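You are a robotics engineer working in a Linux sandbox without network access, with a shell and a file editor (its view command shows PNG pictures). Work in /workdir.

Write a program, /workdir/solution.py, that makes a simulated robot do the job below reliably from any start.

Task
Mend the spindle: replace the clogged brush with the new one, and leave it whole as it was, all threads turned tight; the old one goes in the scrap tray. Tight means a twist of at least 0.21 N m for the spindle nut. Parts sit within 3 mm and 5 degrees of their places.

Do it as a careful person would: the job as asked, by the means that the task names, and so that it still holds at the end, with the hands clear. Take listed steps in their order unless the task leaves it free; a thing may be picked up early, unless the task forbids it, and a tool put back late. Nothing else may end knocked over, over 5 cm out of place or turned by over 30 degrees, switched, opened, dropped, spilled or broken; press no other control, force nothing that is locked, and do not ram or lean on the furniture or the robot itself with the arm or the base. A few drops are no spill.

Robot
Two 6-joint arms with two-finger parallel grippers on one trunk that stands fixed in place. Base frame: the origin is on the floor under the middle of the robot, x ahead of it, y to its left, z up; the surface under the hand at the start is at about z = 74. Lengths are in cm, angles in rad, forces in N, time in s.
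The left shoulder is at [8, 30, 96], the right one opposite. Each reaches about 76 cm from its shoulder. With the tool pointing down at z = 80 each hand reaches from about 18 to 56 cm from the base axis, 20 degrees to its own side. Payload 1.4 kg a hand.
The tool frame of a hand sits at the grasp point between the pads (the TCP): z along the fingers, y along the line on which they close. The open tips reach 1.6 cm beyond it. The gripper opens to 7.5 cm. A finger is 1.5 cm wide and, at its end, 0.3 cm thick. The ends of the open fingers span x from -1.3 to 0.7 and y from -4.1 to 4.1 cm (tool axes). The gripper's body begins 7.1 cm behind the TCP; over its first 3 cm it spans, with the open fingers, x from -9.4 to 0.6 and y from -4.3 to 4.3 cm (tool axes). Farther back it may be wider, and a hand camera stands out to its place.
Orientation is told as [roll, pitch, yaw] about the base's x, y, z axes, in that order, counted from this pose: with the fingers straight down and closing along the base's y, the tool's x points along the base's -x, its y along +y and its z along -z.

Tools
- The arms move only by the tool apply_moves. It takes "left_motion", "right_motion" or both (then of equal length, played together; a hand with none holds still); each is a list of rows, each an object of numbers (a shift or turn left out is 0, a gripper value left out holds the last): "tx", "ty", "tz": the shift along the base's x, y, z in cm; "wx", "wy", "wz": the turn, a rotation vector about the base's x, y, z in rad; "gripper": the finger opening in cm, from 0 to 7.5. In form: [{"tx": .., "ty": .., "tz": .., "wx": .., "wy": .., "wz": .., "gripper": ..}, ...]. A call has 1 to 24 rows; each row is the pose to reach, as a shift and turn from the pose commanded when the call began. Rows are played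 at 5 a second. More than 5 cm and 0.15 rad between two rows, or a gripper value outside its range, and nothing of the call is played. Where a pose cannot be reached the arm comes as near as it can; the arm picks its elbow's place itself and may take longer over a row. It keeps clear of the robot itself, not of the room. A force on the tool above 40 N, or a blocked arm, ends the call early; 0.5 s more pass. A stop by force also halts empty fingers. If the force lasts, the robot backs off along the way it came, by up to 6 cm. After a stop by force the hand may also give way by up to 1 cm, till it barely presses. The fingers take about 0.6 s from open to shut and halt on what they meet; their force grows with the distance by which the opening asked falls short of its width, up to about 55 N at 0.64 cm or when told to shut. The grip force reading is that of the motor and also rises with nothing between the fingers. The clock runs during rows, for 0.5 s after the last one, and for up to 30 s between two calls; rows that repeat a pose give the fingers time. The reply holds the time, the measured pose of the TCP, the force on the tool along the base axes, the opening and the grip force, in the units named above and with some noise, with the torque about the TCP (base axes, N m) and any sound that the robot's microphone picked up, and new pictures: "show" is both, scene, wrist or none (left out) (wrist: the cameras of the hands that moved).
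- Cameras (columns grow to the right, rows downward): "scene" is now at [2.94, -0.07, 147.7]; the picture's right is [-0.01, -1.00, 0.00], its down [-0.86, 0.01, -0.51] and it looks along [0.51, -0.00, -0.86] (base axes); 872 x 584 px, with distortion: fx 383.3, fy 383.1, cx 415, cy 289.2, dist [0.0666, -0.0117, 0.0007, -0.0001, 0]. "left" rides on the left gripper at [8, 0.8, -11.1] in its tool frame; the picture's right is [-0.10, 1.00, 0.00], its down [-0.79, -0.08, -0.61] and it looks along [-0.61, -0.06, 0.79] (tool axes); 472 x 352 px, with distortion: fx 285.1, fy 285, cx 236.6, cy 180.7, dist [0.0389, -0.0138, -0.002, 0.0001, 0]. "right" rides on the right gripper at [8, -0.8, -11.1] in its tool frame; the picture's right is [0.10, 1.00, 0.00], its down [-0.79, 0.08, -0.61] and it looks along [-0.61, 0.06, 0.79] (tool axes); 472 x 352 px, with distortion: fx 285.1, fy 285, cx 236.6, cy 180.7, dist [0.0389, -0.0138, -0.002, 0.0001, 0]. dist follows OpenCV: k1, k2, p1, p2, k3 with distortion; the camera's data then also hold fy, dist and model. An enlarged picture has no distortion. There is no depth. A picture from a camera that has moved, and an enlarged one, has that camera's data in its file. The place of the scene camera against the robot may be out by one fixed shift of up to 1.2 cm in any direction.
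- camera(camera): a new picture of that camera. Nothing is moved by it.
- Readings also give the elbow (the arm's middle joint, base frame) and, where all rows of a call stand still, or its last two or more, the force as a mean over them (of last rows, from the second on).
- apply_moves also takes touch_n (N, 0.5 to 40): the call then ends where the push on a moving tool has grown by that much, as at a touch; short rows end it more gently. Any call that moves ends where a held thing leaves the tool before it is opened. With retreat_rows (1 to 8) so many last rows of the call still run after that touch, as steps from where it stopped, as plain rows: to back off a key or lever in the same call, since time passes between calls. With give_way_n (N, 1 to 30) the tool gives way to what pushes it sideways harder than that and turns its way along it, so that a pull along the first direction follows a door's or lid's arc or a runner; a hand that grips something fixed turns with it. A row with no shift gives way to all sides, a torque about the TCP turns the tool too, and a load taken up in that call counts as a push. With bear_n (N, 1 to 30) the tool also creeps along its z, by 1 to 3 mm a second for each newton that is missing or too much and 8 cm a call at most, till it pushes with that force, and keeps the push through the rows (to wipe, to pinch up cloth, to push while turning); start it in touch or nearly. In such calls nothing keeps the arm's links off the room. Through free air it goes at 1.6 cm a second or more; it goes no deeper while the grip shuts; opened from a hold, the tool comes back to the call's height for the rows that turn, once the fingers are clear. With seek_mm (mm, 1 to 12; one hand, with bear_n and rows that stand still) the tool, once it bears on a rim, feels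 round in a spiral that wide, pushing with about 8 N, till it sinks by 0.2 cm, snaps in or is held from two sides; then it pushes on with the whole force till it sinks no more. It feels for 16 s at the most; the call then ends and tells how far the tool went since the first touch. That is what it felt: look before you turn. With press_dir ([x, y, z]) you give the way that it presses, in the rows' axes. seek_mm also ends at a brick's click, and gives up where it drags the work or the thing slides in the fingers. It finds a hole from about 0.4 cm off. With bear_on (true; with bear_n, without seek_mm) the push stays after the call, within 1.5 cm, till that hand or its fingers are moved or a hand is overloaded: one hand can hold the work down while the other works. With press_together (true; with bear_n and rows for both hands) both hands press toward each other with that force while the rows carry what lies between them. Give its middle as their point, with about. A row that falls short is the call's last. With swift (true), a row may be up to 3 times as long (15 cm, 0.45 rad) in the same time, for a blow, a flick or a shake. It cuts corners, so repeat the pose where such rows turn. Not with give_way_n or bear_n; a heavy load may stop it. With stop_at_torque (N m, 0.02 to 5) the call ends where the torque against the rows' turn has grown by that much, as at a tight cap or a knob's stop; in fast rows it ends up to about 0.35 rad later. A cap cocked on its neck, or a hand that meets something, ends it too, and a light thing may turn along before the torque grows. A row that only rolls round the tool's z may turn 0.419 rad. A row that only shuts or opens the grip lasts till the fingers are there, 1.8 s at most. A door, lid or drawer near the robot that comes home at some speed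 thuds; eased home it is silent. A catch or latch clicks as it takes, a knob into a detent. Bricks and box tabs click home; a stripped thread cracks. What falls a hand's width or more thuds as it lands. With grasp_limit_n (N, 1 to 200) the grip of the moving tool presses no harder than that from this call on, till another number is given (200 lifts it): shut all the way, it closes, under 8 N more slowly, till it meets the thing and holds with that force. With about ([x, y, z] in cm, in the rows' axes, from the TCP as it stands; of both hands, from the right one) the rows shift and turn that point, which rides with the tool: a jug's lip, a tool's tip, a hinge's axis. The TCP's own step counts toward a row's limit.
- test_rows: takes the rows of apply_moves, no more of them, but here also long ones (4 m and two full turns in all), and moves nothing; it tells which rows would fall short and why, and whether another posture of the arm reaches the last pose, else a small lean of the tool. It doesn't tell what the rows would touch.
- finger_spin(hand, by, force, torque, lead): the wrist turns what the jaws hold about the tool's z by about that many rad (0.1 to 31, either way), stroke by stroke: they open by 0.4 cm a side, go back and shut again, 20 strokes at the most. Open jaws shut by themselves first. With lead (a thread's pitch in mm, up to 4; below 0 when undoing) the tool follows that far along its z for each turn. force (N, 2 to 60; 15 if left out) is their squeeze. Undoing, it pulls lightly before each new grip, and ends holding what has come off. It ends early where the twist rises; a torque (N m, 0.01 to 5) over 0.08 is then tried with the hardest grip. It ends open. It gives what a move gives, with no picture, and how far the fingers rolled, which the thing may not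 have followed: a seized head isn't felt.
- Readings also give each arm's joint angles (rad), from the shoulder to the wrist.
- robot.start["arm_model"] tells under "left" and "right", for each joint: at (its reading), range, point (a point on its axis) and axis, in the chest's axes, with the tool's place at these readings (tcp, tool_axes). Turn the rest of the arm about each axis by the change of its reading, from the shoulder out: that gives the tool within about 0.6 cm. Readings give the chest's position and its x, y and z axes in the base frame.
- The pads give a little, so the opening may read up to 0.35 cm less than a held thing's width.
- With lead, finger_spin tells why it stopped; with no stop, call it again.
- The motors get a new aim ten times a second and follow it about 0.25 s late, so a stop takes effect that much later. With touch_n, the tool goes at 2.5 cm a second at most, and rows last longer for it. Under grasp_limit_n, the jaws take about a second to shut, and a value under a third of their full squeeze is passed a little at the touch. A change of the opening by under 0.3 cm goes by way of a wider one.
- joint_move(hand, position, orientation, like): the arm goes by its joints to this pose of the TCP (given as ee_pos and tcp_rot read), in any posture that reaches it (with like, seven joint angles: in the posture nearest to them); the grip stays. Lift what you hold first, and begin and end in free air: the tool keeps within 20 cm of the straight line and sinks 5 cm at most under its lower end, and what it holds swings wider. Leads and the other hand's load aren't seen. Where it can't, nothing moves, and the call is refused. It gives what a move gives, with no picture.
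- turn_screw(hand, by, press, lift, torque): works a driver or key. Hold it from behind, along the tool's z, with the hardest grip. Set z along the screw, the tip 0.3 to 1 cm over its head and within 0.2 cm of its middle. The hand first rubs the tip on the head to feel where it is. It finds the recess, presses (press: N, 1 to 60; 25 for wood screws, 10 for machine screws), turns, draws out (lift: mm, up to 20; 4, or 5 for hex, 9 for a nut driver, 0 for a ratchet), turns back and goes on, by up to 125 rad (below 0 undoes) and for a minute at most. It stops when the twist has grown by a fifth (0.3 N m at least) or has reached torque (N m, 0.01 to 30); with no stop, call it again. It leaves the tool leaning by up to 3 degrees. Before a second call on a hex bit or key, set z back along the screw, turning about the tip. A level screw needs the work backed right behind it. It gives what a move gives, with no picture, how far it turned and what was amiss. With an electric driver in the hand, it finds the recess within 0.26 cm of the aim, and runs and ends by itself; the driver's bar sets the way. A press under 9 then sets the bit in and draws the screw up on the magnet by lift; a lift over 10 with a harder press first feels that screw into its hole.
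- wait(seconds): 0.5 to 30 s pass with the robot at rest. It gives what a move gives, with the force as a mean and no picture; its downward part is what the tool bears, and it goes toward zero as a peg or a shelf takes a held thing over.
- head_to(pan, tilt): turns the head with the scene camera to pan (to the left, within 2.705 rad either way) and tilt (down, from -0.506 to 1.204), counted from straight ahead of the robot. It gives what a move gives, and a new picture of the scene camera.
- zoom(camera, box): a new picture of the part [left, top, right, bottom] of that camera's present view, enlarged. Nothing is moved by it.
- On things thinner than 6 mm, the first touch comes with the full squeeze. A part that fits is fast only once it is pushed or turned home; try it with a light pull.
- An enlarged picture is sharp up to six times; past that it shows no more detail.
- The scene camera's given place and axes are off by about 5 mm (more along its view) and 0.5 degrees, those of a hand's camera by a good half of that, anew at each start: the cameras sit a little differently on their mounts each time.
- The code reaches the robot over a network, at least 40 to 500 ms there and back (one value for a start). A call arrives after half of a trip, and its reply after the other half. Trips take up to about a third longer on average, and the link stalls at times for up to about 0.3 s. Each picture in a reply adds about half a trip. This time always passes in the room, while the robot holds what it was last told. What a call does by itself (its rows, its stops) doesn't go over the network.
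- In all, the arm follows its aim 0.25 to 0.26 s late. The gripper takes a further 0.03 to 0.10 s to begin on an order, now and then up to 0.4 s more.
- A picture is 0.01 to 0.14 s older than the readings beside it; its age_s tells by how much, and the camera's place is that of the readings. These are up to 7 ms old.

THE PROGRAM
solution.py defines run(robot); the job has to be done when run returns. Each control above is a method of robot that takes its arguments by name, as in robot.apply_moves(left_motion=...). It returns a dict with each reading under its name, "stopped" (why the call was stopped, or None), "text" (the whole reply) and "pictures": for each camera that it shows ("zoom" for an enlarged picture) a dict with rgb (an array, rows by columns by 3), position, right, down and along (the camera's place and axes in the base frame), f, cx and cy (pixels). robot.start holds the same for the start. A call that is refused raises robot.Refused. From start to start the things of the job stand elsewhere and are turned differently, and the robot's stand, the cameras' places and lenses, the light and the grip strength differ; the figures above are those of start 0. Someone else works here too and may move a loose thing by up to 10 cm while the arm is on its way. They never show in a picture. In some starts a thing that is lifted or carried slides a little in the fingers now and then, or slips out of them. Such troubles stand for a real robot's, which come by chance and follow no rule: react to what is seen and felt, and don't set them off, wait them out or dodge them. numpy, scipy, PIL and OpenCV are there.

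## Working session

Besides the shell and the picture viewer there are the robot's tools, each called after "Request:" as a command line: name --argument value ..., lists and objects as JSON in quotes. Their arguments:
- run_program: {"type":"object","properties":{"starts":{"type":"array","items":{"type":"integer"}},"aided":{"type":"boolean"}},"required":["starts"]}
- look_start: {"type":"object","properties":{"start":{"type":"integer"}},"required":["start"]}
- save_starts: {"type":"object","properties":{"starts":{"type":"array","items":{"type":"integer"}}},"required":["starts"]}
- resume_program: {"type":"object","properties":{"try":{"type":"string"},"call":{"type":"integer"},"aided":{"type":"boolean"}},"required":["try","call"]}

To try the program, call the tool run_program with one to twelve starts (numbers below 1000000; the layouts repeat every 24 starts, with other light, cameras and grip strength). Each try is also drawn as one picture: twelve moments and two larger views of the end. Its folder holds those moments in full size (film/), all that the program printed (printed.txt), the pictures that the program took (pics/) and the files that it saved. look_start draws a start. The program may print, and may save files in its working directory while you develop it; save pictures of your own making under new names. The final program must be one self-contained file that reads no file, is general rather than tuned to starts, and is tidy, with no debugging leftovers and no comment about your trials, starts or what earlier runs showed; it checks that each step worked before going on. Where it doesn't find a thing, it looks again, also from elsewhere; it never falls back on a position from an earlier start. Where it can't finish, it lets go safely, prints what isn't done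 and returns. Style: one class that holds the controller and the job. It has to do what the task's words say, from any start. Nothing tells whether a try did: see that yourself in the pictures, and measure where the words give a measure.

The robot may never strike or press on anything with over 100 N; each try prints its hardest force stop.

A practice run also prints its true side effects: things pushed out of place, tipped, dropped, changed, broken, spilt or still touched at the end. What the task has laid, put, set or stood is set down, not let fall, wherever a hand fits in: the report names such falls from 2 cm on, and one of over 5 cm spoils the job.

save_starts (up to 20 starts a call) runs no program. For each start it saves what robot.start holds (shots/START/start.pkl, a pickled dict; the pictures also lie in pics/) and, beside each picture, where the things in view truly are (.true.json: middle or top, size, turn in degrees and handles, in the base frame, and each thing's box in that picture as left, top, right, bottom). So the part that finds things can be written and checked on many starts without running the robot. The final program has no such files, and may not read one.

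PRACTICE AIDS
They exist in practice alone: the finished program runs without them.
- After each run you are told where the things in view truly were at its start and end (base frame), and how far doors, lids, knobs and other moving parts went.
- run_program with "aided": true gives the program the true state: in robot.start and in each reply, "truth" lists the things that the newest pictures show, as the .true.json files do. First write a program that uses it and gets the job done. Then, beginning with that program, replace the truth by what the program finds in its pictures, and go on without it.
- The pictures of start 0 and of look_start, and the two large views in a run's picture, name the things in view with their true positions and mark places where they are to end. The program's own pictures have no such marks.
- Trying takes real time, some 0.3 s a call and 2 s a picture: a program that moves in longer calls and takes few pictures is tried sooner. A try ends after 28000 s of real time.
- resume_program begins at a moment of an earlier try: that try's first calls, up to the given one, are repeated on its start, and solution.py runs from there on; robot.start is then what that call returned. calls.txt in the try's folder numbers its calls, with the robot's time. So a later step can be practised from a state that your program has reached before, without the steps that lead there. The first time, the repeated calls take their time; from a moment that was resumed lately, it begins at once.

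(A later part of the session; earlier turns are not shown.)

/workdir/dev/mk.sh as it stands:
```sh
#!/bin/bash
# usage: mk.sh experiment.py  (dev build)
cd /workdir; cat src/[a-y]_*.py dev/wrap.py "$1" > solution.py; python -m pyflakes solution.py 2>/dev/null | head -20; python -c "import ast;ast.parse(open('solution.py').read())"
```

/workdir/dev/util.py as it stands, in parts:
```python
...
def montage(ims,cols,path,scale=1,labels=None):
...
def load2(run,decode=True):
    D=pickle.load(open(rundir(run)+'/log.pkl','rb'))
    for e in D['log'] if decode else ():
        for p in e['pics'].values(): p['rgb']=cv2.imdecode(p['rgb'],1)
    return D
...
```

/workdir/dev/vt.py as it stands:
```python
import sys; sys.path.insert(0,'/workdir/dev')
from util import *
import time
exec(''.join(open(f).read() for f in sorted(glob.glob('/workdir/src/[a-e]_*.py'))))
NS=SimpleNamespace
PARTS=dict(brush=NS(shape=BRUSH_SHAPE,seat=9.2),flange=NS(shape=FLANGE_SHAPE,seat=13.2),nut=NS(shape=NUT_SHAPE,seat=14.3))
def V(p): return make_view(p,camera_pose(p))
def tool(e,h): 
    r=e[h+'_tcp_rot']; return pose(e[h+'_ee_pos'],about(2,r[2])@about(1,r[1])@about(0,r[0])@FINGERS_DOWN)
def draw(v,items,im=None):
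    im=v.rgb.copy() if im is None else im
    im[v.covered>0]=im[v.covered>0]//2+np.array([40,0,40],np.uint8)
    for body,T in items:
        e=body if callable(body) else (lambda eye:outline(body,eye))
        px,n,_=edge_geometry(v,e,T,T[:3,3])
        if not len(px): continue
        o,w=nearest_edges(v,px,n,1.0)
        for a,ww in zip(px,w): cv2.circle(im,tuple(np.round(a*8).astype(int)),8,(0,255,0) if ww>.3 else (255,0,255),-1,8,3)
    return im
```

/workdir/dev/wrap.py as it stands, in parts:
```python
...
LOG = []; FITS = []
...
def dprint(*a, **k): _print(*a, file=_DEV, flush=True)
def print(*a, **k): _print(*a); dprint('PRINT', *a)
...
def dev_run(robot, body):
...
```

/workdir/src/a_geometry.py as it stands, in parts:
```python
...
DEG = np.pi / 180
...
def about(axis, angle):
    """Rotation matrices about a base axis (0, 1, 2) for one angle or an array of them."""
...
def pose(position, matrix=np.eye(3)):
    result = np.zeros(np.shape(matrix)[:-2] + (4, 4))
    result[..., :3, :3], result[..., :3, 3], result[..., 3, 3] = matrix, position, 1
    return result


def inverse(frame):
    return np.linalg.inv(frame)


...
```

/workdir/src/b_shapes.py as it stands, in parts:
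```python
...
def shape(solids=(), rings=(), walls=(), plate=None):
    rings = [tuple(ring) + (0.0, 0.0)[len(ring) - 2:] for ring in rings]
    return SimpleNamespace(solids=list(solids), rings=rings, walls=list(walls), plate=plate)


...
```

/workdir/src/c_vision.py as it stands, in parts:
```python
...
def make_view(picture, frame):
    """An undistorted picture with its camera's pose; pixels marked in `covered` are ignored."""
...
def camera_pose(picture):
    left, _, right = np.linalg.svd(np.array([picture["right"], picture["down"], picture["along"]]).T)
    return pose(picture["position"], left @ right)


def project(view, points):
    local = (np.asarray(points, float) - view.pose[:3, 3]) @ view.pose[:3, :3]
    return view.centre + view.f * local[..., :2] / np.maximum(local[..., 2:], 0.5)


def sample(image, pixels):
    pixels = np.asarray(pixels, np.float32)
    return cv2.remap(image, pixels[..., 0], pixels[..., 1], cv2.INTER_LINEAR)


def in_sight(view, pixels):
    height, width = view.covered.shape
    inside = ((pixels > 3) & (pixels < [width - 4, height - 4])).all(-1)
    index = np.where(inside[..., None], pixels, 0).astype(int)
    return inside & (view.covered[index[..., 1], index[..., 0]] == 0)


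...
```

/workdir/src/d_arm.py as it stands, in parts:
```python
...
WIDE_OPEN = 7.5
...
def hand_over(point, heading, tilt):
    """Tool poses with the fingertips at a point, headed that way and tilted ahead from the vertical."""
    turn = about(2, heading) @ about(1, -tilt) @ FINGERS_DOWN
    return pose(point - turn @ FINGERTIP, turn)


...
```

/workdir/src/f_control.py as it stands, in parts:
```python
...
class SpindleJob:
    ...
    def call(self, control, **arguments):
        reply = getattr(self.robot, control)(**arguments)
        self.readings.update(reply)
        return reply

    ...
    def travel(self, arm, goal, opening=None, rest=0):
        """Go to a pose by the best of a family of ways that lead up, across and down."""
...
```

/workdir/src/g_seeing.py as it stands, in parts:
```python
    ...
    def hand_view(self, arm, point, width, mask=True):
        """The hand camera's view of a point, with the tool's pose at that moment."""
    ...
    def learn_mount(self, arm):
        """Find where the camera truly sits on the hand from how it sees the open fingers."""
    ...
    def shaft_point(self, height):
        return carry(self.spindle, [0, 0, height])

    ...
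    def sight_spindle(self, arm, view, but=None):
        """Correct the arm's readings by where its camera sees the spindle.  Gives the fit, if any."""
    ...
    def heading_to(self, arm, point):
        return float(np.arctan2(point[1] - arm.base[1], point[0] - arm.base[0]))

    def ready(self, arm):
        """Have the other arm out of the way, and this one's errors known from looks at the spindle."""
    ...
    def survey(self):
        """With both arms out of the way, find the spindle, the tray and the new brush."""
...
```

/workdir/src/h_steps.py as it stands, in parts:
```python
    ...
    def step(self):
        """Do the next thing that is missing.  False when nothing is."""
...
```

View /workdir/view/a.png

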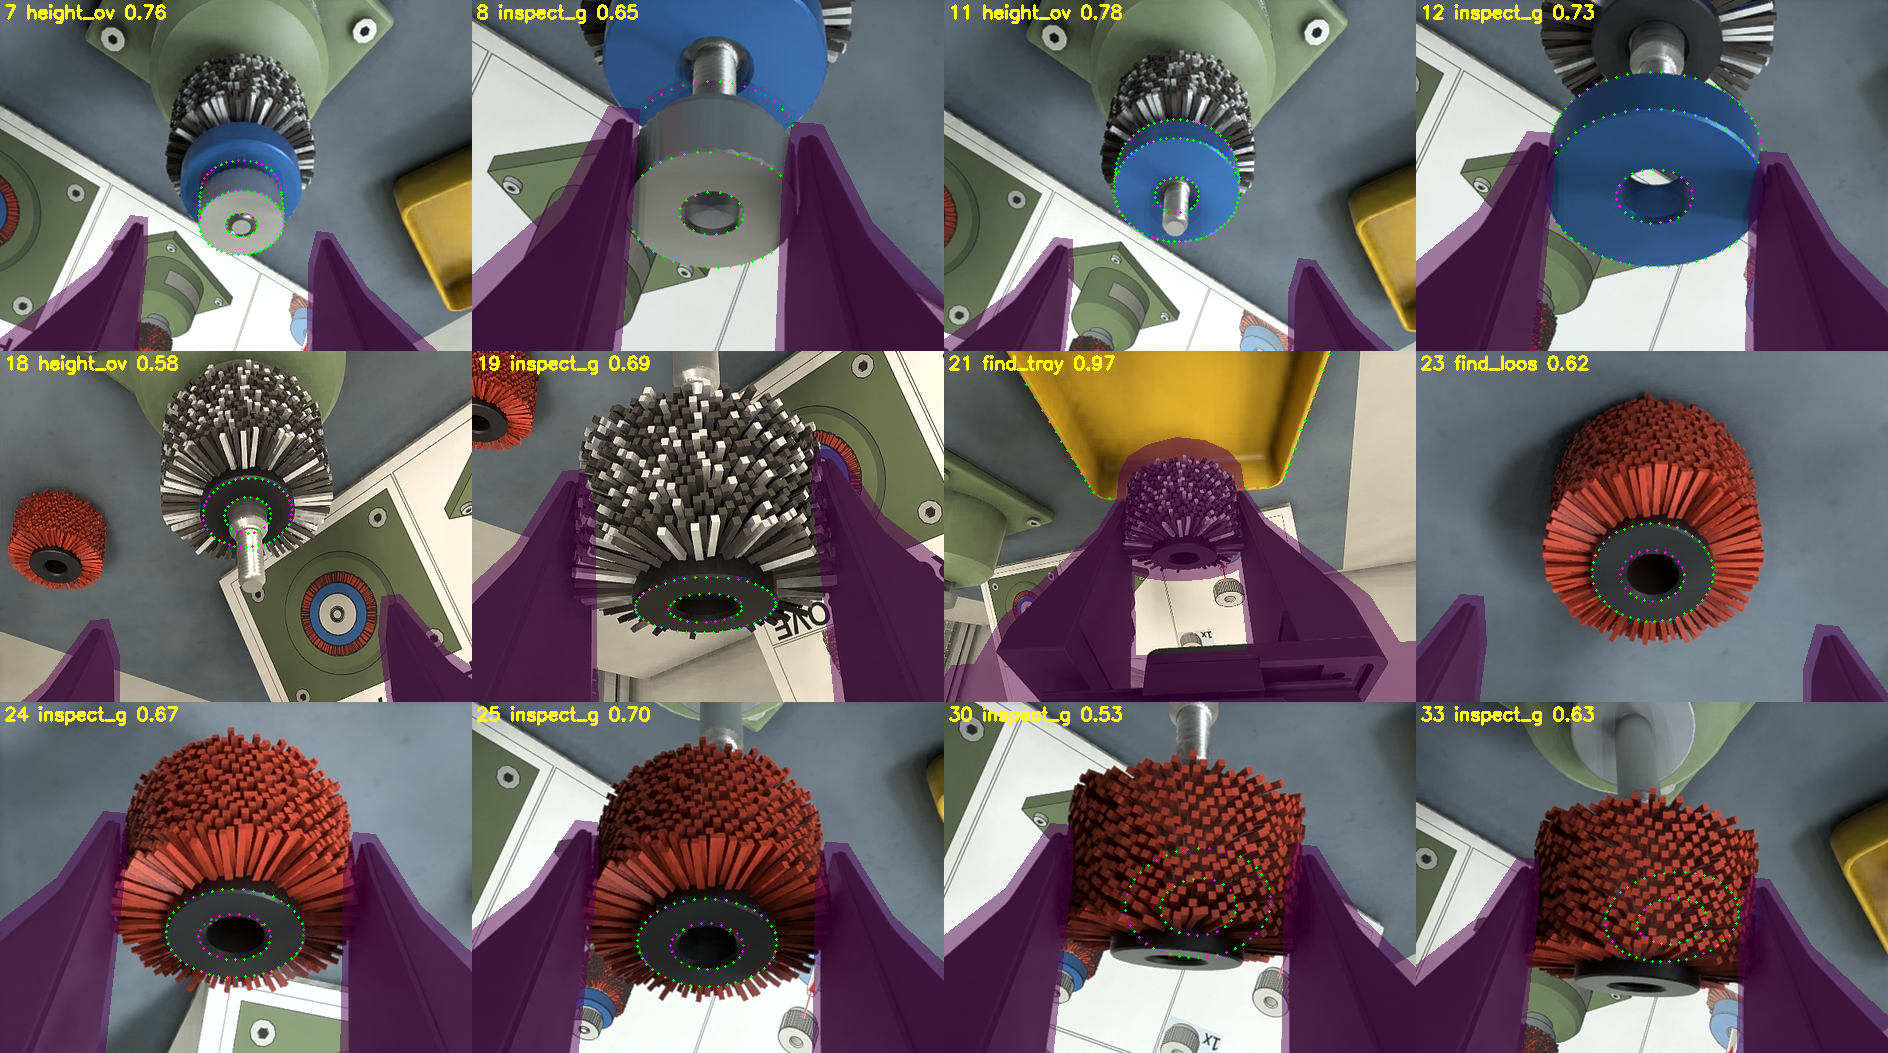

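```bash
cd /workdir && cat > dev/e6.py <<'E'
def orbit(job, arm, top, tag):
    ahead = job.heading_to(arm, job.spindle[:3, 3])
    for aside, tilt, back, up in [(0, 12, 0, 2), (-60, 12, 0, 2), (60, 12, 0, 2), (0, 35, 1, 2), (50, 30, 0, 2), (-50, 30, 0, 2), (0, 12, 4, 1.5), (0, 20, 5, -1)]:
        h = ahead + aside * DEG
        goal = hand_over(job.shaft_point(max(top, 14.5) + up) - about(2, h) @ [back, 0, 0], h, tilt * DEG)
        try: job.travel(arm, goal, WIDE_OPEN, rest=6)
        except Setback as e: dprint('skip', e); continue
        job.call('wait', seconds=1.0)
        job.sight_spindle(arm, job.hand_view(arm, job.shaft_point(8), 24))
        job.hand_view(arm, job.shaft_point(top - 0.5), 7.5); LOG[-1]['tag'] = tag
def body(r):
    job = SpindleJob(r)
    for arm in job.arms: job.learn_mount(arm)
    job.survey(); arm = job.arms[1]; job.ready(arm)
    orbit(job, arm, 15.9, 'nut'); job.step()
    orbit(job, arm, 14.3, 'flange'); job.step()
    orbit(job, arm, 13.2, 'brush')
def run(robot): dev_run(robot, body)
E
dev/mk.sh dev/e6.py; for s in 3 6 13; do echo == $s; cut -c1-250 runs/012_start$s/dev.txt | grep -v "swing\|shut_hand" | tail -n 42 | head -36; done
```

```text
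== 3
   fit56 #226 inspect_grip sup 0.67 n 60 d [-0.04 -0.03  0.03] deg [-0.12  0.15  0.  ] sd [0.03 0.02 0.03] [0.33 0.31 1.  ]
  #226 inspect_grip [] ->  held [ 0.06 -0.13 16.1 ] lean [-0.31 -0.22] true [39.4, -10.8, 90.8] 2 t 480.2 tip [ 0.22 -0.01 16.45] rot [-0.009, -0.358, 0.56] F [1.5, 1.4, 4.3] T [-0.12, 0.13, -0.02] w 2.73 27.0
  #227 glide ['.'] ->  held [ 0.07 -0.15 16.14] lean [0.14 0.04] true [39.4, -10.8, 90.8] 1 t 483.1 tip [ 0.23 -0.02 16.49] rot [-0.009, -0.349, 0.56] F [-1.5, -0.2, -0.1] T [-0.01, -0.04, -0.01] w 2.73 27.0
   fit57 #228 inspect_grip sup 0.66 n 60 d [ 0.03  0.03 -0.03] deg [ 0.21 -0.01 -0.01] sd [0.03 0.02 0.03] [0.34 0.32 1.  ]
  #228 inspect_grip [] ->  held [ 0.1  -0.12 16.11] lean [ 0.13 -0.17] true [39.4, -10.8, 90.8] 1 t 483.1 tip [ 0.23 -0.02 16.49] rot [-0.009, -0.349, 0.56] F [-1.5, -0.2, -0.1] T [-0.01, -0.04, -0.01] w 2.73 27.0
   fit58 #229 sight_spindle sup 0.86 n 232 d [ 0.04 -0.11  0.01] deg [-0.02 -0.13 -0.16] sd [0.01 0.01 0.02] [0.04 0.05 0.09]
  #230 glide ['.'] ->  held [ 0.08 -0.09 16.13] lean [0.15 0.16] true [39.5, -10.9, 90.8] 1 t 486.5 tip [ 0.21  0.   16.51] rot [-0.014, -0.346, 0.562] F [-0.8, -0.1, -0.2] T [0.01, -0.02, 0.0] w 2.73 27.2
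  #231 glide ['.'] ->  held [ 0.01 -0.08 16.34] lean [0.4  0.19] true [39.4, -10.9, 91.0] 1 t 488.1 tip [ 0.14  0.01 16.72] rot [-0.012, -0.342, 0.562] F [-1.7, -0.8, -1.5] T [0.0, -0.07, 0.03] w 2.73 27.1
  #232 glide ['.'] ->  held [ 0.17 -0.07 16.4 ] lean [0.25 0.1 ] true [39.5, -10.8, 91.0] 1 t 489.7 tip [ 0.3   0.03 16.79] rot [-0.012, -0.345, 0.56] F [-0.6, 0.0, -1.1] T [0.0, -0.04, -0.01] w 2.73 27.5
  #233 nudge ['.'] ->  held [ 0.36  0.09 16.04] lean [-0.39 -0.27] true [39.7, -10.7, 90.8] 1 t 492.3 tip [ 0.48  0.18 16.43] rot [-0.012, -0.358, 0.56] F [2.3, 1.6, 6.6] T [-0.12, 0.12, -0.02] w 2.73 26.6
   fit59 #234 inspect_grip sup 0.66 n 61 d [ 0.01  0.01 -0.04] deg [-1.37  1.93  0.01] sd [0.03 0.02 0.03] [0.31 0.31 1.  ]
  #234 inspect_grip [] ->  held [ 0.35  0.08 16.01] lean [1.54 1.09] true [39.7, -10.7, 90.8] 1 t 492.3 tip [ 0.48  0.18 16.43] rot [-0.012, -0.358, 0.56] F [2.3, 1.6, 6.6] T [-0.12, 0.12, -0.02] w 2.73 26.6
  #235 glide ['.'] ->  held [ 0.27  0.12 16.09] lean [1.54 1.09] true [39.7, -10.7, 90.8] 1 t 495.1 tip [ 0.41  0.22 16.51] rot [-0.012, -0.358, 0.564] F [-2.7, -1.4, -0.9] T [0.07, -0.02, 0.0] w 2.73 26.6
   fit60 #236 inspect_grip sup 0.66 n 61 d [ 0.01  0.   -0.01] deg [-0.  0. -0.] sd [0.03 0.02 0.03] [0.31 0.31 1.  ]
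  #236 inspect_grip [] ->  held [ 0.28  0.13 16.09] lean [1.54 1.09] true [39.7, -10.7, 90.8] 1 t 495.1 tip [ 0.41  0.22 16.51] rot [-0.012, -0.358, 0.564] F [-2.7, -1.4, -0.9] T [0.07, -0.02, 0.0] w 2.73 26.6
Traceback (most recent call last):
  File "solution.py", line 1261, in dev_run
    try: body(Spy(robot))
         ~~~~^^^^^^^^^^^^
  File "solution.py", line 1287, in <lambda>
    def run(robot): dev_run(robot, lambda r: SpindleJob(r).work())
                                             ~~~~~~~~~~~~~~~~~~^^
  File "solution.py", line 1209, in work
    while self.step():
          ~~~~~~~~~^^
  File "solution.py", line 1200, in step
    self.bring(self.nut, "spindle")
    ~~~~~~~~~~^^^^^^^^^^^^^^^^^^^^^
  File "solution.py", line 1274, in g
    r = f(self, *a, **k)
  File "solution.py", line 1181, in bring
    self.slide_on(plan.arm)
    ~~~~~~~~~~~~~^^^^^^^^^^
  File "solution.py", line 1274, in g
    r = f(self, *a, **k)
  File "solution.py", line 1038, in slide_on
== 6
  #105 glide ['.', '.'] ->  held [-10.2  -12.84   0.88] lean [-0.59  0.51] true [29.4, -8.5, 75.1] 1 t 214.3 tip [-10.23 -12.81   0.97] rot [0.04, -0.271, -1.077] F [-1.1, 0.4, 0.1] T [0.03, 0.02, 0.02] w 4.09 28.6
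  #106 glide ['.'] ->  held [-10.19 -12.78   0.32] lean [-0.18  0.43] true [29.5, -8.4, 74.6] 1 t 216.4 tip [-10.22 -12.75   0.41] rot [0.035, -0.266, -1.082] F [-0.5, 0.6, 4.1] T [0.04, 0.06, 0.02] w 4.09 28.6
  #108 glide ['.'] ->  t 219.1 tip [-10.15 -12.07   1.89] rot [0.033, -0.244, -1.079] F [-3.5, 3.4, -0.9] T [-0.03, -0.06, 0.07] w 5.67 0.0
#108 t=219.1 bring ['clogged brush', 'tray']
#108 t=219.1 take ['left', 'clogged brush', '.']
  #109 glide ['.', '.', '.'] ->  t 223.2 tip [-0.1 -0.3 18.6] rot [0.037, -0.297, -0.717] F [-2.4, 1.2, -0.6] T [-0.01, 0.01, 0.02] w 7.47 0.0
   fit14 #110 sight_spindle sup 0.79 n 119 d [ 0.01  0.03 -0.03] deg [-0.06 -0.14  0.07] sd [0.05 0.05 0.03] [0.15 0.16 0.08]
   fit15 #110 height_over_seat sup 0.42 n 67 d [-0.01  0.01  0.32] deg [-1.42 -1.15 -0.  ] sd [0.02 0.02 0.05] [0.32 0.33 0.7 ]
Traceback (most recent call last):
  File "solution.py", line 1261, in dev_run
    try: body(Spy(robot))
         ~~~~^^^^^^^^^^^^
  File "solution.py", line 1287, in <lambda>
    def run(robot): dev_run(robot, lambda r: SpindleJob(r).work())
                                             ~~~~~~~~~~~~~~~~~~^^
  File "solution.py", line 1209, in work
    while self.step():
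          ~~~~~~~~~^^
  File "solution.py", line 1194, in step
    self.bring(self.old, "tray")
    ~~~~~~~~~~^^^^^^^^^^^^^^^^^^
  File "solution.py", line 1274, in g
    r = f(self, *a, **k)
  File "solution.py", line 1177, in bring
    self.take(plan.arm, thing, plan.grip)
    ~~~~~~~~~^^^^^^^^^^^^^^^^^^^^^^^^^^^^
  File "solution.py", line 1274, in g
    r = f(self, *a, **k)
  File "solution.py", line 979, in take
    self.reach_for(arm, thing, grip)
    ~~~~~~~~~~~~~~^^^^^^^^^^^^^^^^^^
  File "solution.py", line 953, in reach_for
    height = self.height_over_seat(arm, thing)
  File "solution.py", line 1274, in g
    r = f(self, *a, **k)
  File "solution.py", line 852, in height_over_seat
== 13
  #151 glide ['.'] ->  held [ 0.08  0.16 16.32] lean [-0.03 -0.  ] true [39.8, -5.7, 92.0] 2 t 313.7 tip [-0.13  0.09 17.8 ] rot [0.014, -0.168, 0.649] F [1.7, 1.0, 3.3] T [-0.08, -0.02, 0.05] w 5.44 28.6
  #152 glide ['.'] ->  held [ 0.07  0.18 16.35] lean [ 0.03 -0.09] true [39.7, -5.7, 92.0] 2 t 315.1 tip [-0.15  0.1  17.83] rot [0.016, -0.168, 0.653] F [2.3, 0.1, 1.8] T [-0.05, -0.05, -0.02] w 5.44 27.9
  #153 nudge ['.'] ->  held [-0.51 -0.04 14.72] lean [1.49 0.64] true [39.2, -5.9, 90.3] 4 t 317.4 tip [-0.69 -0.09 16.21] rot [0.021, -0.14, 0.649] F [0.5, -0.3, 0.2] T [-0.04, 0.0, 0.02] w 5.44 27.8
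   fit30 #154 inspect_grip sup 0.62 n 67 d [ 0.01 -0.   -0.  ] deg [-0.22 -0.07  0.  ] sd [0.05 0.04 0.04] [0.41 0.4  1.  ]
  #154 inspect_grip [] ->  held [-0.5  -0.04 14.72] lean [1.42 0.86] true [39.2, -5.9, 90.3] 4 t 317.4 tip [-0.69 -0.09 16.21] rot [0.021, -0.14, 0.649] F [0.5, -0.3, 0.2] T [-0.04, 0.0, 0.02] w 5.44 27.8
  #155 glide ['.'] ->  held [-0.33 -0.13  9.54] lean [0.24 0.33] true [39.3, -6.0, 85.2] 0 t 321.5 tip [-0.54 -0.19 11.03] rot [0.016, -0.162, 0.653] F [1.1, 0.1, 4.8] T [-0.02, -0.03, -0.02] w 5.44 28.2
#155 t=321.5 leave_on_shaft ['right']
  #157 glide ['.'] ->  t 325.8 tip [-0.42 -0.04 17.28] rot [0.021, -0.159, 0.651] F [0.5, 0.3, -1.0] T [0.02, -0.01, -0.02] w 7.5 0.0
   fit31 #158 sight_spindle sup 0.76 n 144 d [0.03 0.01 0.08] deg [-0.04  0.14  0.02] sd [0.03 0.03 0.02] [0.11 0.12 0.07]
   fit32 #158 height_over_seat sup 0.41 n 67 d [-0.01 -0.01  0.15] deg [ 1.46 -1.91 -0.01] sd [0.02 0.02 0.04] [0.35 0.35 0.7 ]
Traceback (most recent call last):
  File "solution.py", line 1261, in dev_run
    try: body(Spy(robot))
         ~~~~^^^^^^^^^^^^
  File "solution.py", line 1287, in <lambda>
    def run(robot): dev_run(robot, lambda r: SpindleJob(r).work())
                                             ~~~~~~~~~~~~~~~~~~^^
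  File "solution.py", line 1209, in work
    while self.step():
          ~~~~~~~~~^^
  File "solution.py", line 1196, in step
    self.bring(self.new, "spindle")
    ~~~~~~~~~~^^^^^^^^^^^^^^^^^^^^^
  File "solution.py", line 1274, in g
    r = f(self, *a, **k)
  File "solution.py", line 1185, in bring
    self.leave_on_shaft(plan.arm)
    ~~~~~~~~~~~~~~~~~~~^^^^^^^^^^
  File "solution.py", line 1274, in g
    r = f(self, *a, **k)
  File "solution.py", line 1049, in leave_on_shaft
    if self.height_over_seat(arm, thing) > 0.2:
       ~~~~~~~~~~~~~~~~~~~~~^^^^^^^^^^^^
  File "solution.py", line 1274, in g
    r = f(self, *a, **k)
  File "solution.py", line 852, in height_over_seat
```

Request:
run_program --starts '[3,13]' --aided true

```text
start 3: the program ran to its end; ended at 443 s after 199 calls; force stops 0; side effects: none; picture: runs/013_start3/film.png
truly, at the start (base frame, cm): new brush middle [47.4, -21.3, 76.0], turned 13.0 degrees; clamp flange middle [39.3, -11.0, 87.7], turned -90.0 degrees; spindle nut middle [39.3, -11.0, 89.1], turned -90.0 degrees; clogged brush middle [39.3, -11.0, 85.2], turned -90.0 degrees; scrap top [33.9, 11.5, 74.4], turned -117.0 degrees; brass thumb nut middle [40.1, 41.5, 74.8], turned -90.0 degrees; brass thumb nut middle [33.5, 41.5, 74.8], turned -90.0 degrees; finger pad middle [25.8, 43.4, 75.5], turned -90.0 degrees; scrap tray middle [33.9, 11.5, 75.6], turned -117.0 degrees; leaflet middle [65.0, -23.4, 87.3], turned -90.0 degrees; gripper finger middle [25.8, 53.9, 78.0], turned -90.0 degrees; leaflet middle [67.2, 63.0, 87.3], turned -90.0 degrees; gripper finger middle [25.8, 72.1, 78.0], turned 90.0 degrees
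truly, at the end (base frame, cm): new brush middle [47.4, -21.3, 76.0], turned 13.0 degrees; clamp flange middle [37.7, -26.1, 74.5], turned -112.0 degrees; spindle nut middle [27.7, -9.9, 74.8], turned 1.0 degrees; clogged brush middle [39.3, -11.0, 85.2], turned -90.0 degrees; scrap top [33.9, 11.5, 74.4], turned -117.0 degrees; finger pad middle [25.8, 43.4, 75.5], turned -90.0 degrees; brass thumb nut middle [33.5, 41.5, 74.8], turned -90.0 degrees; gripper finger middle [25.8, 53.9, 78.0], turned -90.0 degrees; brass thumb nut middle [40.1, 41.5, 74.8], turned -90.0 degrees; scrap tray middle [33.9, 11.5, 75.6], turned -117.0 degrees; leaflet middle [65.0, -23.4, 87.3], turned -90.0 degrees; gripper finger middle [25.8, 72.1, 78.0], turned 90.0 degrees
DEV real 481 s cpu 13 s calls 199

start 13: the program ran to its end; ended at 247 s after 121 calls; force stops 0; side effects: bh nut on the floor; picture: runs/013_start13/film.png
truly, at the start (base frame, cm): new brush middle [33.5, -20.4, 76.0], turned -68.0 degrees; clamp flange middle [39.3, -6.0, 87.7], turned -90.0 degrees; spindle nut middle [39.3, -6.0, 89.1], turned -90.0 degrees; clogged brush middle [39.3, -6.0, 85.2], turned -90.0 degrees; scrap top [33.5, 14.3, 74.4], turned -72.0 degrees; brass thumb nut middle [40.1, 46.5, 74.8], turned -90.0 degrees; scrap tray middle [33.5, 14.3, 75.6], turned -72.0 degrees; brass thumb nut middle [33.5, 46.5, 74.8], turned -90.0 degrees; leaflet middle [57.7, -14.6, 87.3], turned -94.0 degrees; finger pad middle [25.8, 48.4, 75.5], turned -90.0 degrees
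truly, at the end (base frame, cm): new brush middle [33.5, -20.4, 76.0], turned -68.0 degrees; clamp flange middle [39.3, -6.0, 87.7], turned -90.0 degrees; spindle nut middle [1.0, 32.1, 35.4], turned 124.0 degrees; clogged brush middle [39.3, -6.0, 85.2], turned -90.0 degrees; scrap top [33.5, 14.3, 74.4], turned -72.0 degrees; finger pad middle [25.8, 48.4, 75.5], turned -90.0 degrees; brass thumb nut middle [33.5, 46.5, 74.8], turned -90.0 degrees; brass thumb nut middle [40.1, 46.5, 74.8], turned -90.0 degrees; gripper finger middle [25.8, 58.9, 78.0], turned -90.0 degrees; scrap tray middle [33.5, 14.3, 75.6], turned -72.0 degrees; leaflet middle [57.7, -14.6, 87.3], turned -94.0 degrees; gripper finger middle [25.8, 77.1, 78.0], turned 90.0 degrees
CRASH Setback('the hand was stopped on its way (stopped in row 12 (right hand): the held thing left the tool; the commanded pose is now the measured one)')   File "solution.py", line 718, in travel
    raise Setback(f"the hand was stopped on its way ({stopped})")

DEV real 282 s cpu 6 s calls 121
```

```bash
cd /workdir && cut -c1-260 runs/013_start13/dev.txt | grep -v "^ *File\|^    " | tail -n 22; tail -n 8 runs/013_start13/calls.txt | cut -c1-300; python - <<'E'
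import sys; sys.path.insert(0,'dev')
from util import *
D=load2('13:13',False)
for e in D['log'][-4:]:
    print(e['n'],e['call'],e['time_s'],e['stopped'],e['right_ee_pos'],e['right_grip_width'],e['right_grip_force'])
    print([ (t['name'],t['centre'],t['tilt']) for t in (e['truth']['things'] if isinstance(e['truth'],dict) else e['truth']) if 'spindle nut' in t['name']])
e=D['log'][-1]; print(e['text'][:1500]); 
for r in e['kw']['right_motion']: print({k:round(v,2) for k,v in r.items()})
E
```

```text
  #107 swing [np.float64(2.0077952996676482), np.float64(-0.7762924073768364), '.', np.float64(0.20943951023931956), 0.33] ->  t 220.9 tip [ 0.19 -0.13 15.63] rot [-0.009, -0.189, -0.72] F [-1.2, -0.9, -1.1] T [0.04, 0.02, 0.02] w 4.1 0.0
  #108 glide ['.'] ->  t 222.3 tip [ 0.16 -0.13 15.65] rot [-0.021, -0.202, -0.742] F [-0.9, -1.6, -0.3] T [0.02, 0.0, 0.01] w 4.1 0.0
  #109 glide ['.'] ->  t 223.8 tip [ 0.    0.06 15.66] rot [-0.021, -0.208, -0.733] F [0.7, 0.2, 0.3] T [0.01, 0.03, -0.02] w 4.1 0.2
  #110 shut_hand ['spindle nut', 30] ->  t 225.8 tip [-0.15 -0.08 15.33] rot [-0.026, -0.206, -0.728] F [-0.8, -1.4, -0.5] T [0.01, -0.03, -0.02] w 2.66 26.7
  #111 swing [np.float64(-0.7762924073768364), np.float64(2.0162343958140907), '.', np.float64(0.20943951023931956), 0.28] ->  t 229.1 tip [-0.18  0.1  15.52] rot [0.005, -0.225, 2.054] F [-1.5, -0.7, -0.2] T [-0.01, -0.07, 0.02] w 2.66 26.8
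  #112 swing [np.float64(2.0162343958140907), np.float64(2.0162343958140907), '.', np.float64(0.20943951023931956), 0.28] ->  t 230.3 tip [-0.2   0.13 15.52] rot [0.004, -0.225, 2.054] F [-1.4, -0.8, -0.5] T [0.02, 0.0, -0.01] w 2.66 27.6
  #113 nudge ['.'] ->  t 232.4 tip [-0.18  0.08 16.19] rot [0.009, -0.224, 2.053] F [-0.4, -1.7, -1.7] T [0.03, 0.04, -0.01] w 2.66 27.1
  #114 nudge ['.'] ->  t 234.2 tip [-0.15  0.1  16.15] rot [0.007, -0.224, 2.053] F [-1.0, 0.4, 0.3] T [0.0, 0.08, -0.07] w 2.66 27.2
  #116 swing [np.float64(2.021271367523285), np.float64(0.6199709942186271), '.', np.float64(0.20943951023931956), 0.33] ->  t 237.7 tip [-0.13 -0.01 15.28] rot [0.0, -0.19, 0.663] F [0.7, -0.5, 0.1] T [0.04, 0.04, 0.03] w 4.16 0.0
  #117 glide ['.'] ->  t 239.1 tip [-0.    0.   15.47] rot [0.002, -0.195, 0.66] F [-0.2, -0.1, -0.6] T [-0.03, 0.0, -0.01] w 4.16 0.1
  #118 shut_hand ['spindle nut', 30] ->  t 241.1 tip [ 0.02  0.02 15.54] rot [0.0, -0.202, 0.658] F [1.2, 1.5, 0.8] T [-0.04, 0.07, 0.02] w 2.71 26.0
  #119 glide ['.'] ->  held [-0.06 -0.09 16.99] lean [0.13 0.1 ] true [39.2, -6.1, 91.8] 0 t 243.1 tip [-0.05 -0.08 17.48] rot [0.0, -0.199, 0.658] F [-1.0, -0.7, -0.8] T [0.0, -0.04, 0.02] w 2.71 26.6
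   fit16 #120 inspect_grip sup 0.56 n 61 d [-0.01 -0.    0.05] deg [ 0.1   0.43 -0.  ] sd [0.04 0.03 0.04] [0.39 0.38 1.  ]
  #120 inspect_grip [] ->  held [-0.07 -0.09 17.05] lean [0.55 0.  ] true [39.2, -6.1, 91.8] 0 t 243.1 tip [-0.05 -0.08 17.48] rot [0.0, -0.199, 0.658] F [-1.0, -0.7, -0.8] T [0.0, -0.04, 0.02] w 2.71 26.6
#120 t=243.1 set_down ['right', 'table', '.']
   #121 t=246.6 STOPPED=stopped in row 12 (right hand): the held thing left the tool; the commanded pose is now the measured one TEXT ['heard: thud, thud', 'stopped in row 12 (right hand): the held thing left the tool; the commanded pose is now the measured on
  #121 glide ['.', '.', '.'] -> stopped in row 12 (right hand): the held thing left the tool; the commanded pose is now the measured one held [-10.63   2.07  20.39] lean [-0.6  -0.43] true [1.9, 28.9, 21.0] 88 t 246.6 tip [-10.61   2.09  20.82] rot [-0.009, -0
Traceback (most recent call last):
<run_path>.Setback: the hand was stopped on its way (stopped in row 12 (right hand): the held thing left the tool; the commanded pose is now the measured one)
PRINT CRASH Setback('the hand was stopped on its way (stopped in row 12 (right hand): the held thing left the tool; the commanded pose is now the measured one)')   File "solution.py", line 718, in travel

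PRINT DEV real 282 s cpu 6 s calls 121
114 234.2 s apply_moves
115 235.6 s apply_moves
116 237.7 s apply_moves
117 239.1 s apply_moves
118 241.1 s apply_moves
119 243.1 s apply_moves
120 243.3 s zoom
121 246.6 s apply_moves
118 apply_moves 241.1 None [39.14, -6.43, 91.26] 2.71 26.0
[('spindle nut', [39.3, -6.0, 89.8], 0)]
119 apply_moves 243.1 None [39.06, -6.53, 93.21] 2.71 26.6
[('spindle nut', [39.2, -6.1, 91.8], 0)]
120 zoom 243.1 None [39.06, -6.53, 93.21] 2.71 26.6
[('spindle nut', [39.2, -6.1, 91.8], 0)]
121 apply_moves 246.6 stopped in row 12 (right hand): the held thing left the tool; the commanded pose is now the measured one [28.73, -4.74, 96.46] 0.0 0.1
[('spindle nut', [1.9, 28.9, 21.0], 88)]
time_s: 246.6
left_ee_pos: [25.52, 41.47, 97.52]
left_tcp_rot: [-0.002, -0.18, 0.525]
left_contact_force: [0.0, -1.5, 0.4]
left_wrist_torque: [0.01, 0.01, 0.05]
left_grip_width: 7.52
left_grip_force: 0.0
left_joint angles: [-0.531, -0.173, 0.0, 1.986, 1.148, 1.569, -0.005]
left_elbow: [4.05, 28.75, 121.96]
right_ee_pos: [28.73, -4.74, 96.46]
right_tcp_rot: [-0.009, -0.22, 1.07]
right_contact_force: [-1.8, -2.0, -1.5]
right_wrist_torque: [0.12, -0.04, 0.03]
right_grip_width: 0.0
right_grip_force: 0.1
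right_joint angles: [0.846, 0.223, 0.0, 1.623, 1.08, 1.531, -0.218]
right_elbow: [10.86, -24.15, 121.74]
right joints allow a turn about the tool's z of: [2.269, -1.92]
chest position: [-0.01, 0.02, 95.99]
chest axes: [[1.0, 0.0, 0.0], [0.0, 1.0, 0.0], [0.0, 0.0, 1.0]]
head pan, tilt: [-0.002, 1.052]
heard: thud, thud
stopped in row 12 (right hand): the held thing left the tool; the commanded pose is now the measured one
{'tx': -0.01, 'ty': -0.0, 'tz': 0.75, 'wx': -0.0, 'wy': 0.0, 'wz': 0.0}
{'tx': -0.03, 'ty': -0.01, 'tz': 2.24, 'wx': -0.0, 'wy': 0.0, 'wz': 0.0}
{'tx': -0.03, 'ty': -0.01, 'tz': 2.99, 'wx': -0.0, 'wy': 0.0, 'wz': 0.0}
{'tx': -0.85, 'ty': 0.13, 'tz': 2.98, 'wx': 0.0, 'wy': -0.0, 'wz': 0.03}
{'tx': -2.47, 'ty': 0.42, 'tz': 2.97, 'wx': 0.0, 'wy': -0.0, 'wz': 0.09}
{'tx': -4.49, 'ty': 0.78, 'tz': 2.95, 'wx': 0.0, 'wy': -0.0, 'wz': 0.17}
{'tx': -6.52, 'ty': 1.13, 'tz': 2.93, 'wx': 0.0, 'wy': -0.01, 'wz': 0.25}
{'tx': -8.55, 'ty': 1.49, 'tz': 2.92, 'wx': 0.0, 'wy': -0.01, 'wz': 0.33}
{'tx': -10.17, 'ty': 1.78, 'tz': 2.9, 'wx': 0.0, 'wy': -0.01, 'wz': 0.39}
{'tx': -10.98, 'ty': 1.92, 'tz': 2.9, 'wx': 0.01, 'wy': -0.01, 'wz': 0.43}
{'tx': -10.98, 'ty': 1.93, 'tz': 1.99, 'wx': 0.01, 'wy': -0.01, 'wz': 0.43}
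{'tx': -10.96, 'ty': 1.95, 'tz': 0.18, 'wx': 0.01, 'wy': -0.01, 'wz': 0.43}
{'tx': -10.95, 'ty': 1.97, 'tz': -2.09, 'wx': 0.01, 'wy': -0.01, 'wz': 0.42}
{'tx': -10.94, 'ty': 1.99, 'tz': -4.36, 'wx': 0.01, 'wy': -0.01, 'wz': 0.42}
{'tx': -10.92, 'ty': 2.02, 'tz': -6.63, 'wx': 0.01, 'wy': -0.01, 'wz': 0.42}
{'tx': -10.91, 'ty': 2.04, 'tz': -8.89, 'wx': 0.01, 'wy': -0.01, 'wz': 0.42}
{'tx': -10.89, 'ty': 2.06, 'tz': -11.16, 'wx': 0.01, 'wy': -0.01, 'wz': 0.42}
{'tx': -10.88, 'ty': 2.08, 'tz': -12.98, 'wx': 0.01, 'wy': -0.01, 'wz': 0.42}
{'tx': -10.87, 'ty': 2.09, 'tz': -13.88, 'wx': 0.01, 'wy': -0.01, 'wz': 0.42}
{'tx': -10.87, 'ty': 2.09, 'tz': -13.88, 'wx': 0.01, 'wy': -0.01, 'wz': 0.42}
{'tx': -10.87, 'ty': 2.09, 'tz': -13.88, 'wx': 0.01, 'wy': -0.01, 'wz': 0.42}
```

View /workdir/runs/013_start13/film.png

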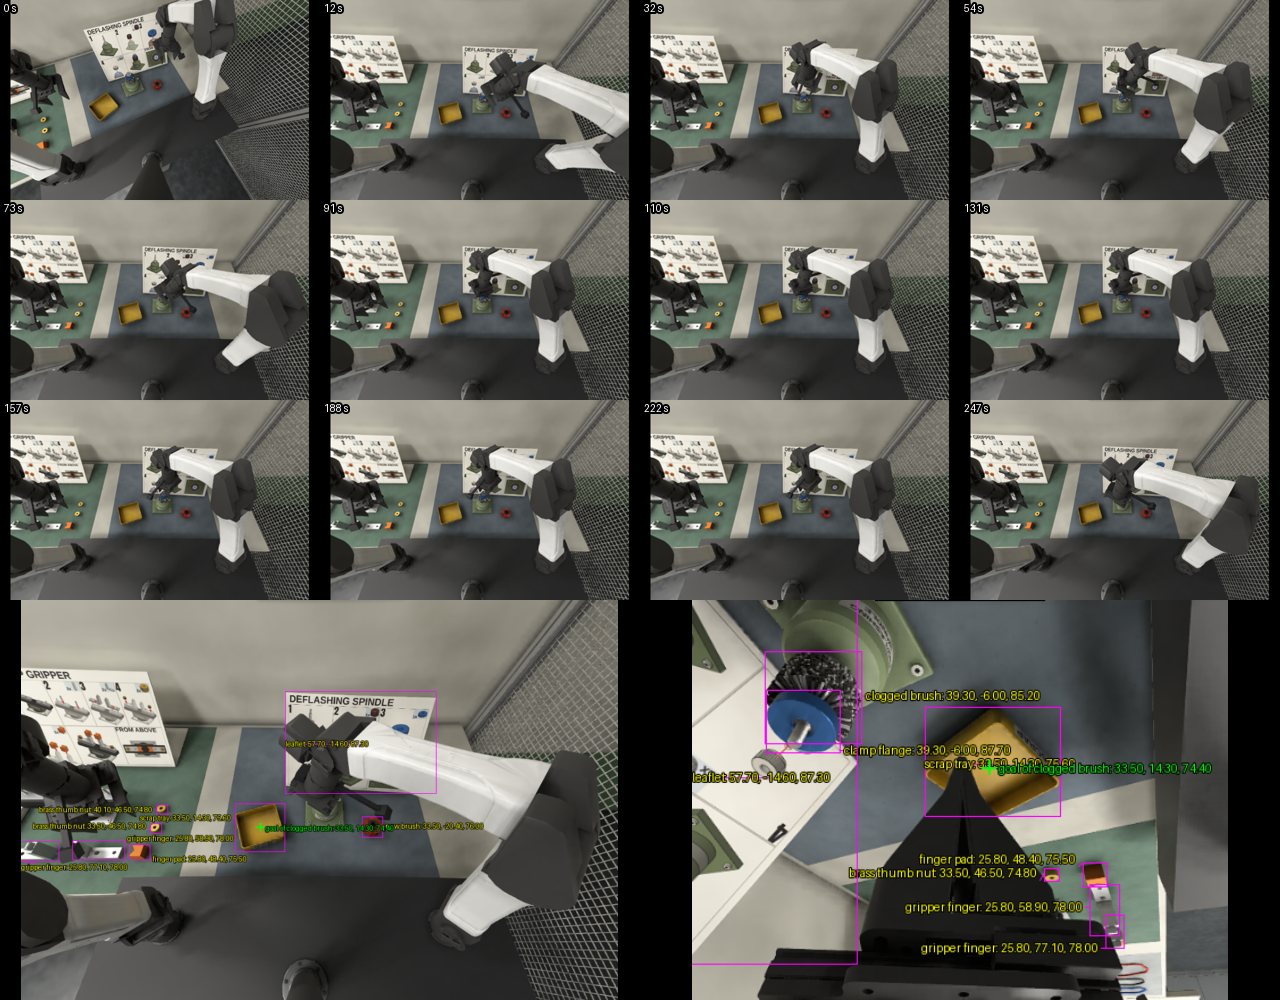

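```bash
cd /workdir
cat > dev/cal.py <<'E'
from vt import *
def views(run, tag):
    D=load2(run); out=[]
    for i,e in enumerate(D['log']):
        if e.get('tag')!=tag: continue
        f=[f for f in D['fits'] if f['pic']==i-1 and f['who']=='sight_spindle'][-1]
        wide=list(D['log'][i-1]['pics'].values())[0]; p=list(e['pics'].values())[0]
        cam=inverse(f['res']['pose'])@f['pose']@inverse(camera_pose(wide))@camera_pose(p)
        out.append((make_view(p,cam),make_view(wide,inverse(f['res']['pose'])@f['pose'])))
    return out
if __name__=='__main__':
    ims=[]
    for tag in ('nut','flange','brush'):
        vs=views('13:3',tag); print(tag,len(vs))
        ims+=[vs[k][0].rgb for k in (0,1,3,len(vs)-1)]
    montage(ims,4,'view/a.png')
E
python dev/cal.py
```

```text
nut 8
flange 8
brush 8
```

View /workdir/view/a.png

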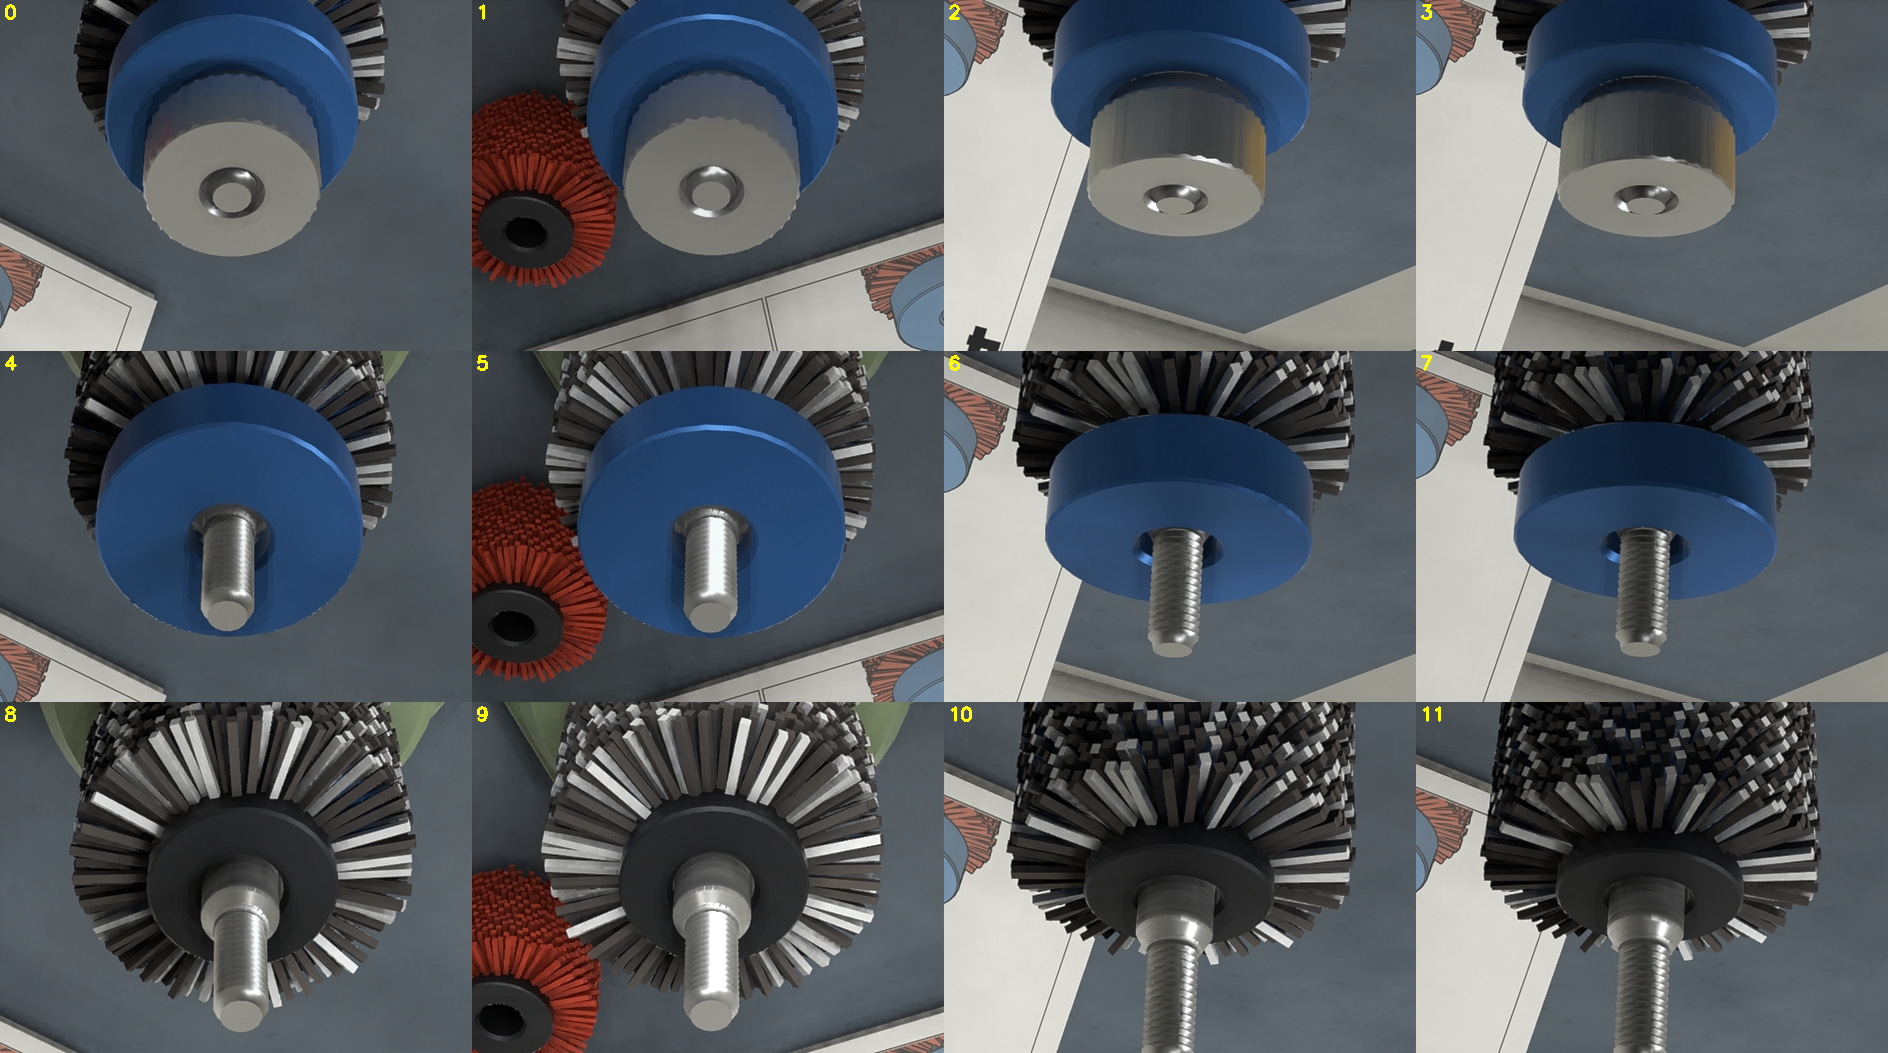

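```bash
cd /workdir && cat > dev/cal2.py <<'E'
from cal import *
ims=[]
for tag,z0,z1,r1 in (('nut',14.0,16.3,1.7),('flange',12.9,14.7,2.4),('brush',12.3,14.6,2.0)):
    vs=views('13:3',tag)+(views('13:13',tag) if tag=='nut' else [])
    Z,R=np.meshgrid(np.arange(z1,z0,-.01),np.arange(.1,r1,.01),indexing='ij'); acc=np.zeros(Z.shape+(3,))
    for v,_ in vs:
        g=[cv2.Sobel(v.tone,-1,a,1-a)/8 for a in (1,0)]
        a0=np.arctan2(v.pose[1,3],v.pose[0,3])
        for da in np.arange(-np.pi,np.pi,np.pi/24):
            a=a0+da; P=np.dstack([R*np.cos(a),R*np.sin(a),Z]); px=project(v,P)
            t=project(v,P+.01*np.array([-np.sin(a),np.cos(a),0]))-px; t/=np.linalg.norm(t,axis=2)[...,None]
            gx,gy=sample(g[0],px),sample(g[1],px)
            n=((gx*t[...,1:]-gy*t[...,:1])**2).sum(2); al=((gx*t[...,:1]+gy*t[...,1:])**2).sum(2)
            w=np.sqrt(n)*(n-al)/(n+al+1e-6); w=np.tanh(w/6)*in_sight(v,px)
            acc[...,0 if abs(da)<np.pi/4 else 1 if abs(da)<3*np.pi/4 else 2]+=w
    acc/=acc.max((0,1)); s=acc.sum(2)
    pk=(s==cv2.dilate(s,np.ones((11,11))))&(s>.35*s.max())
    print(tag,[(round(z,2),round(r,2),round(q,2)) for z,r,q in sorted(zip(Z[pk].tolist(),R[pk].tolist(),s[pk].tolist()),key=lambda x:-x[2])[:8]])
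    im=cv2.resize((np.clip(acc,0,1)*255).astype(np.uint8),None,fx=2.6,fy=2.6)
    for z in np.arange(np.ceil(z0*5)/5,z1,.2): cv2.putText(im,'%.1f'%z,(0,int((z1-z)*260)+4),0,.4,(255,255,255)); im[int((z1-z)*260),::6]=128
    for r in np.arange(.2,r1,.2): cv2.putText(im,'%.1f'%r,(int((r-.1)*260)-8,im.shape[0]-3),0,.4,(255,255,255)); im[::6,int((r-.1)*260)]=128
    ims.append(im)
montage(ims,3,'view/a.png')
E
python dev/cal2.py
```

```text
nut [(16.02, 0.28, 2.8), (15.92, 1.34, 2.78), (15.92, 0.53, 2.75), (14.78, 1.39, 1.66), (14.31, 1.14, 1.09), (14.4, 1.2, 1.09), (14.12, 1.01, 1.05), (14.63, 1.62, 0.99)]
flange [(14.26, 2.09, 2.75), (14.31, 0.74, 1.77), (14.21, 0.64, 1.53), (13.27, 2.09, 1.47), (14.1, 0.41, 1.4), (14.04, 0.31, 1.28), (13.98, 0.15, 1.24), (13.83, 0.12, 1.19)]
brush [(13.8, 0.6, 2.01), (13.14, 1.47, 1.68), (12.78, 0.16, 1.46), (14.09, 0.41, 1.46), (12.69, 0.1, 1.41), (13.27, 0.24, 1.33), (13.01, 0.45, 1.31), (13.83, 0.11, 1.31)]
```

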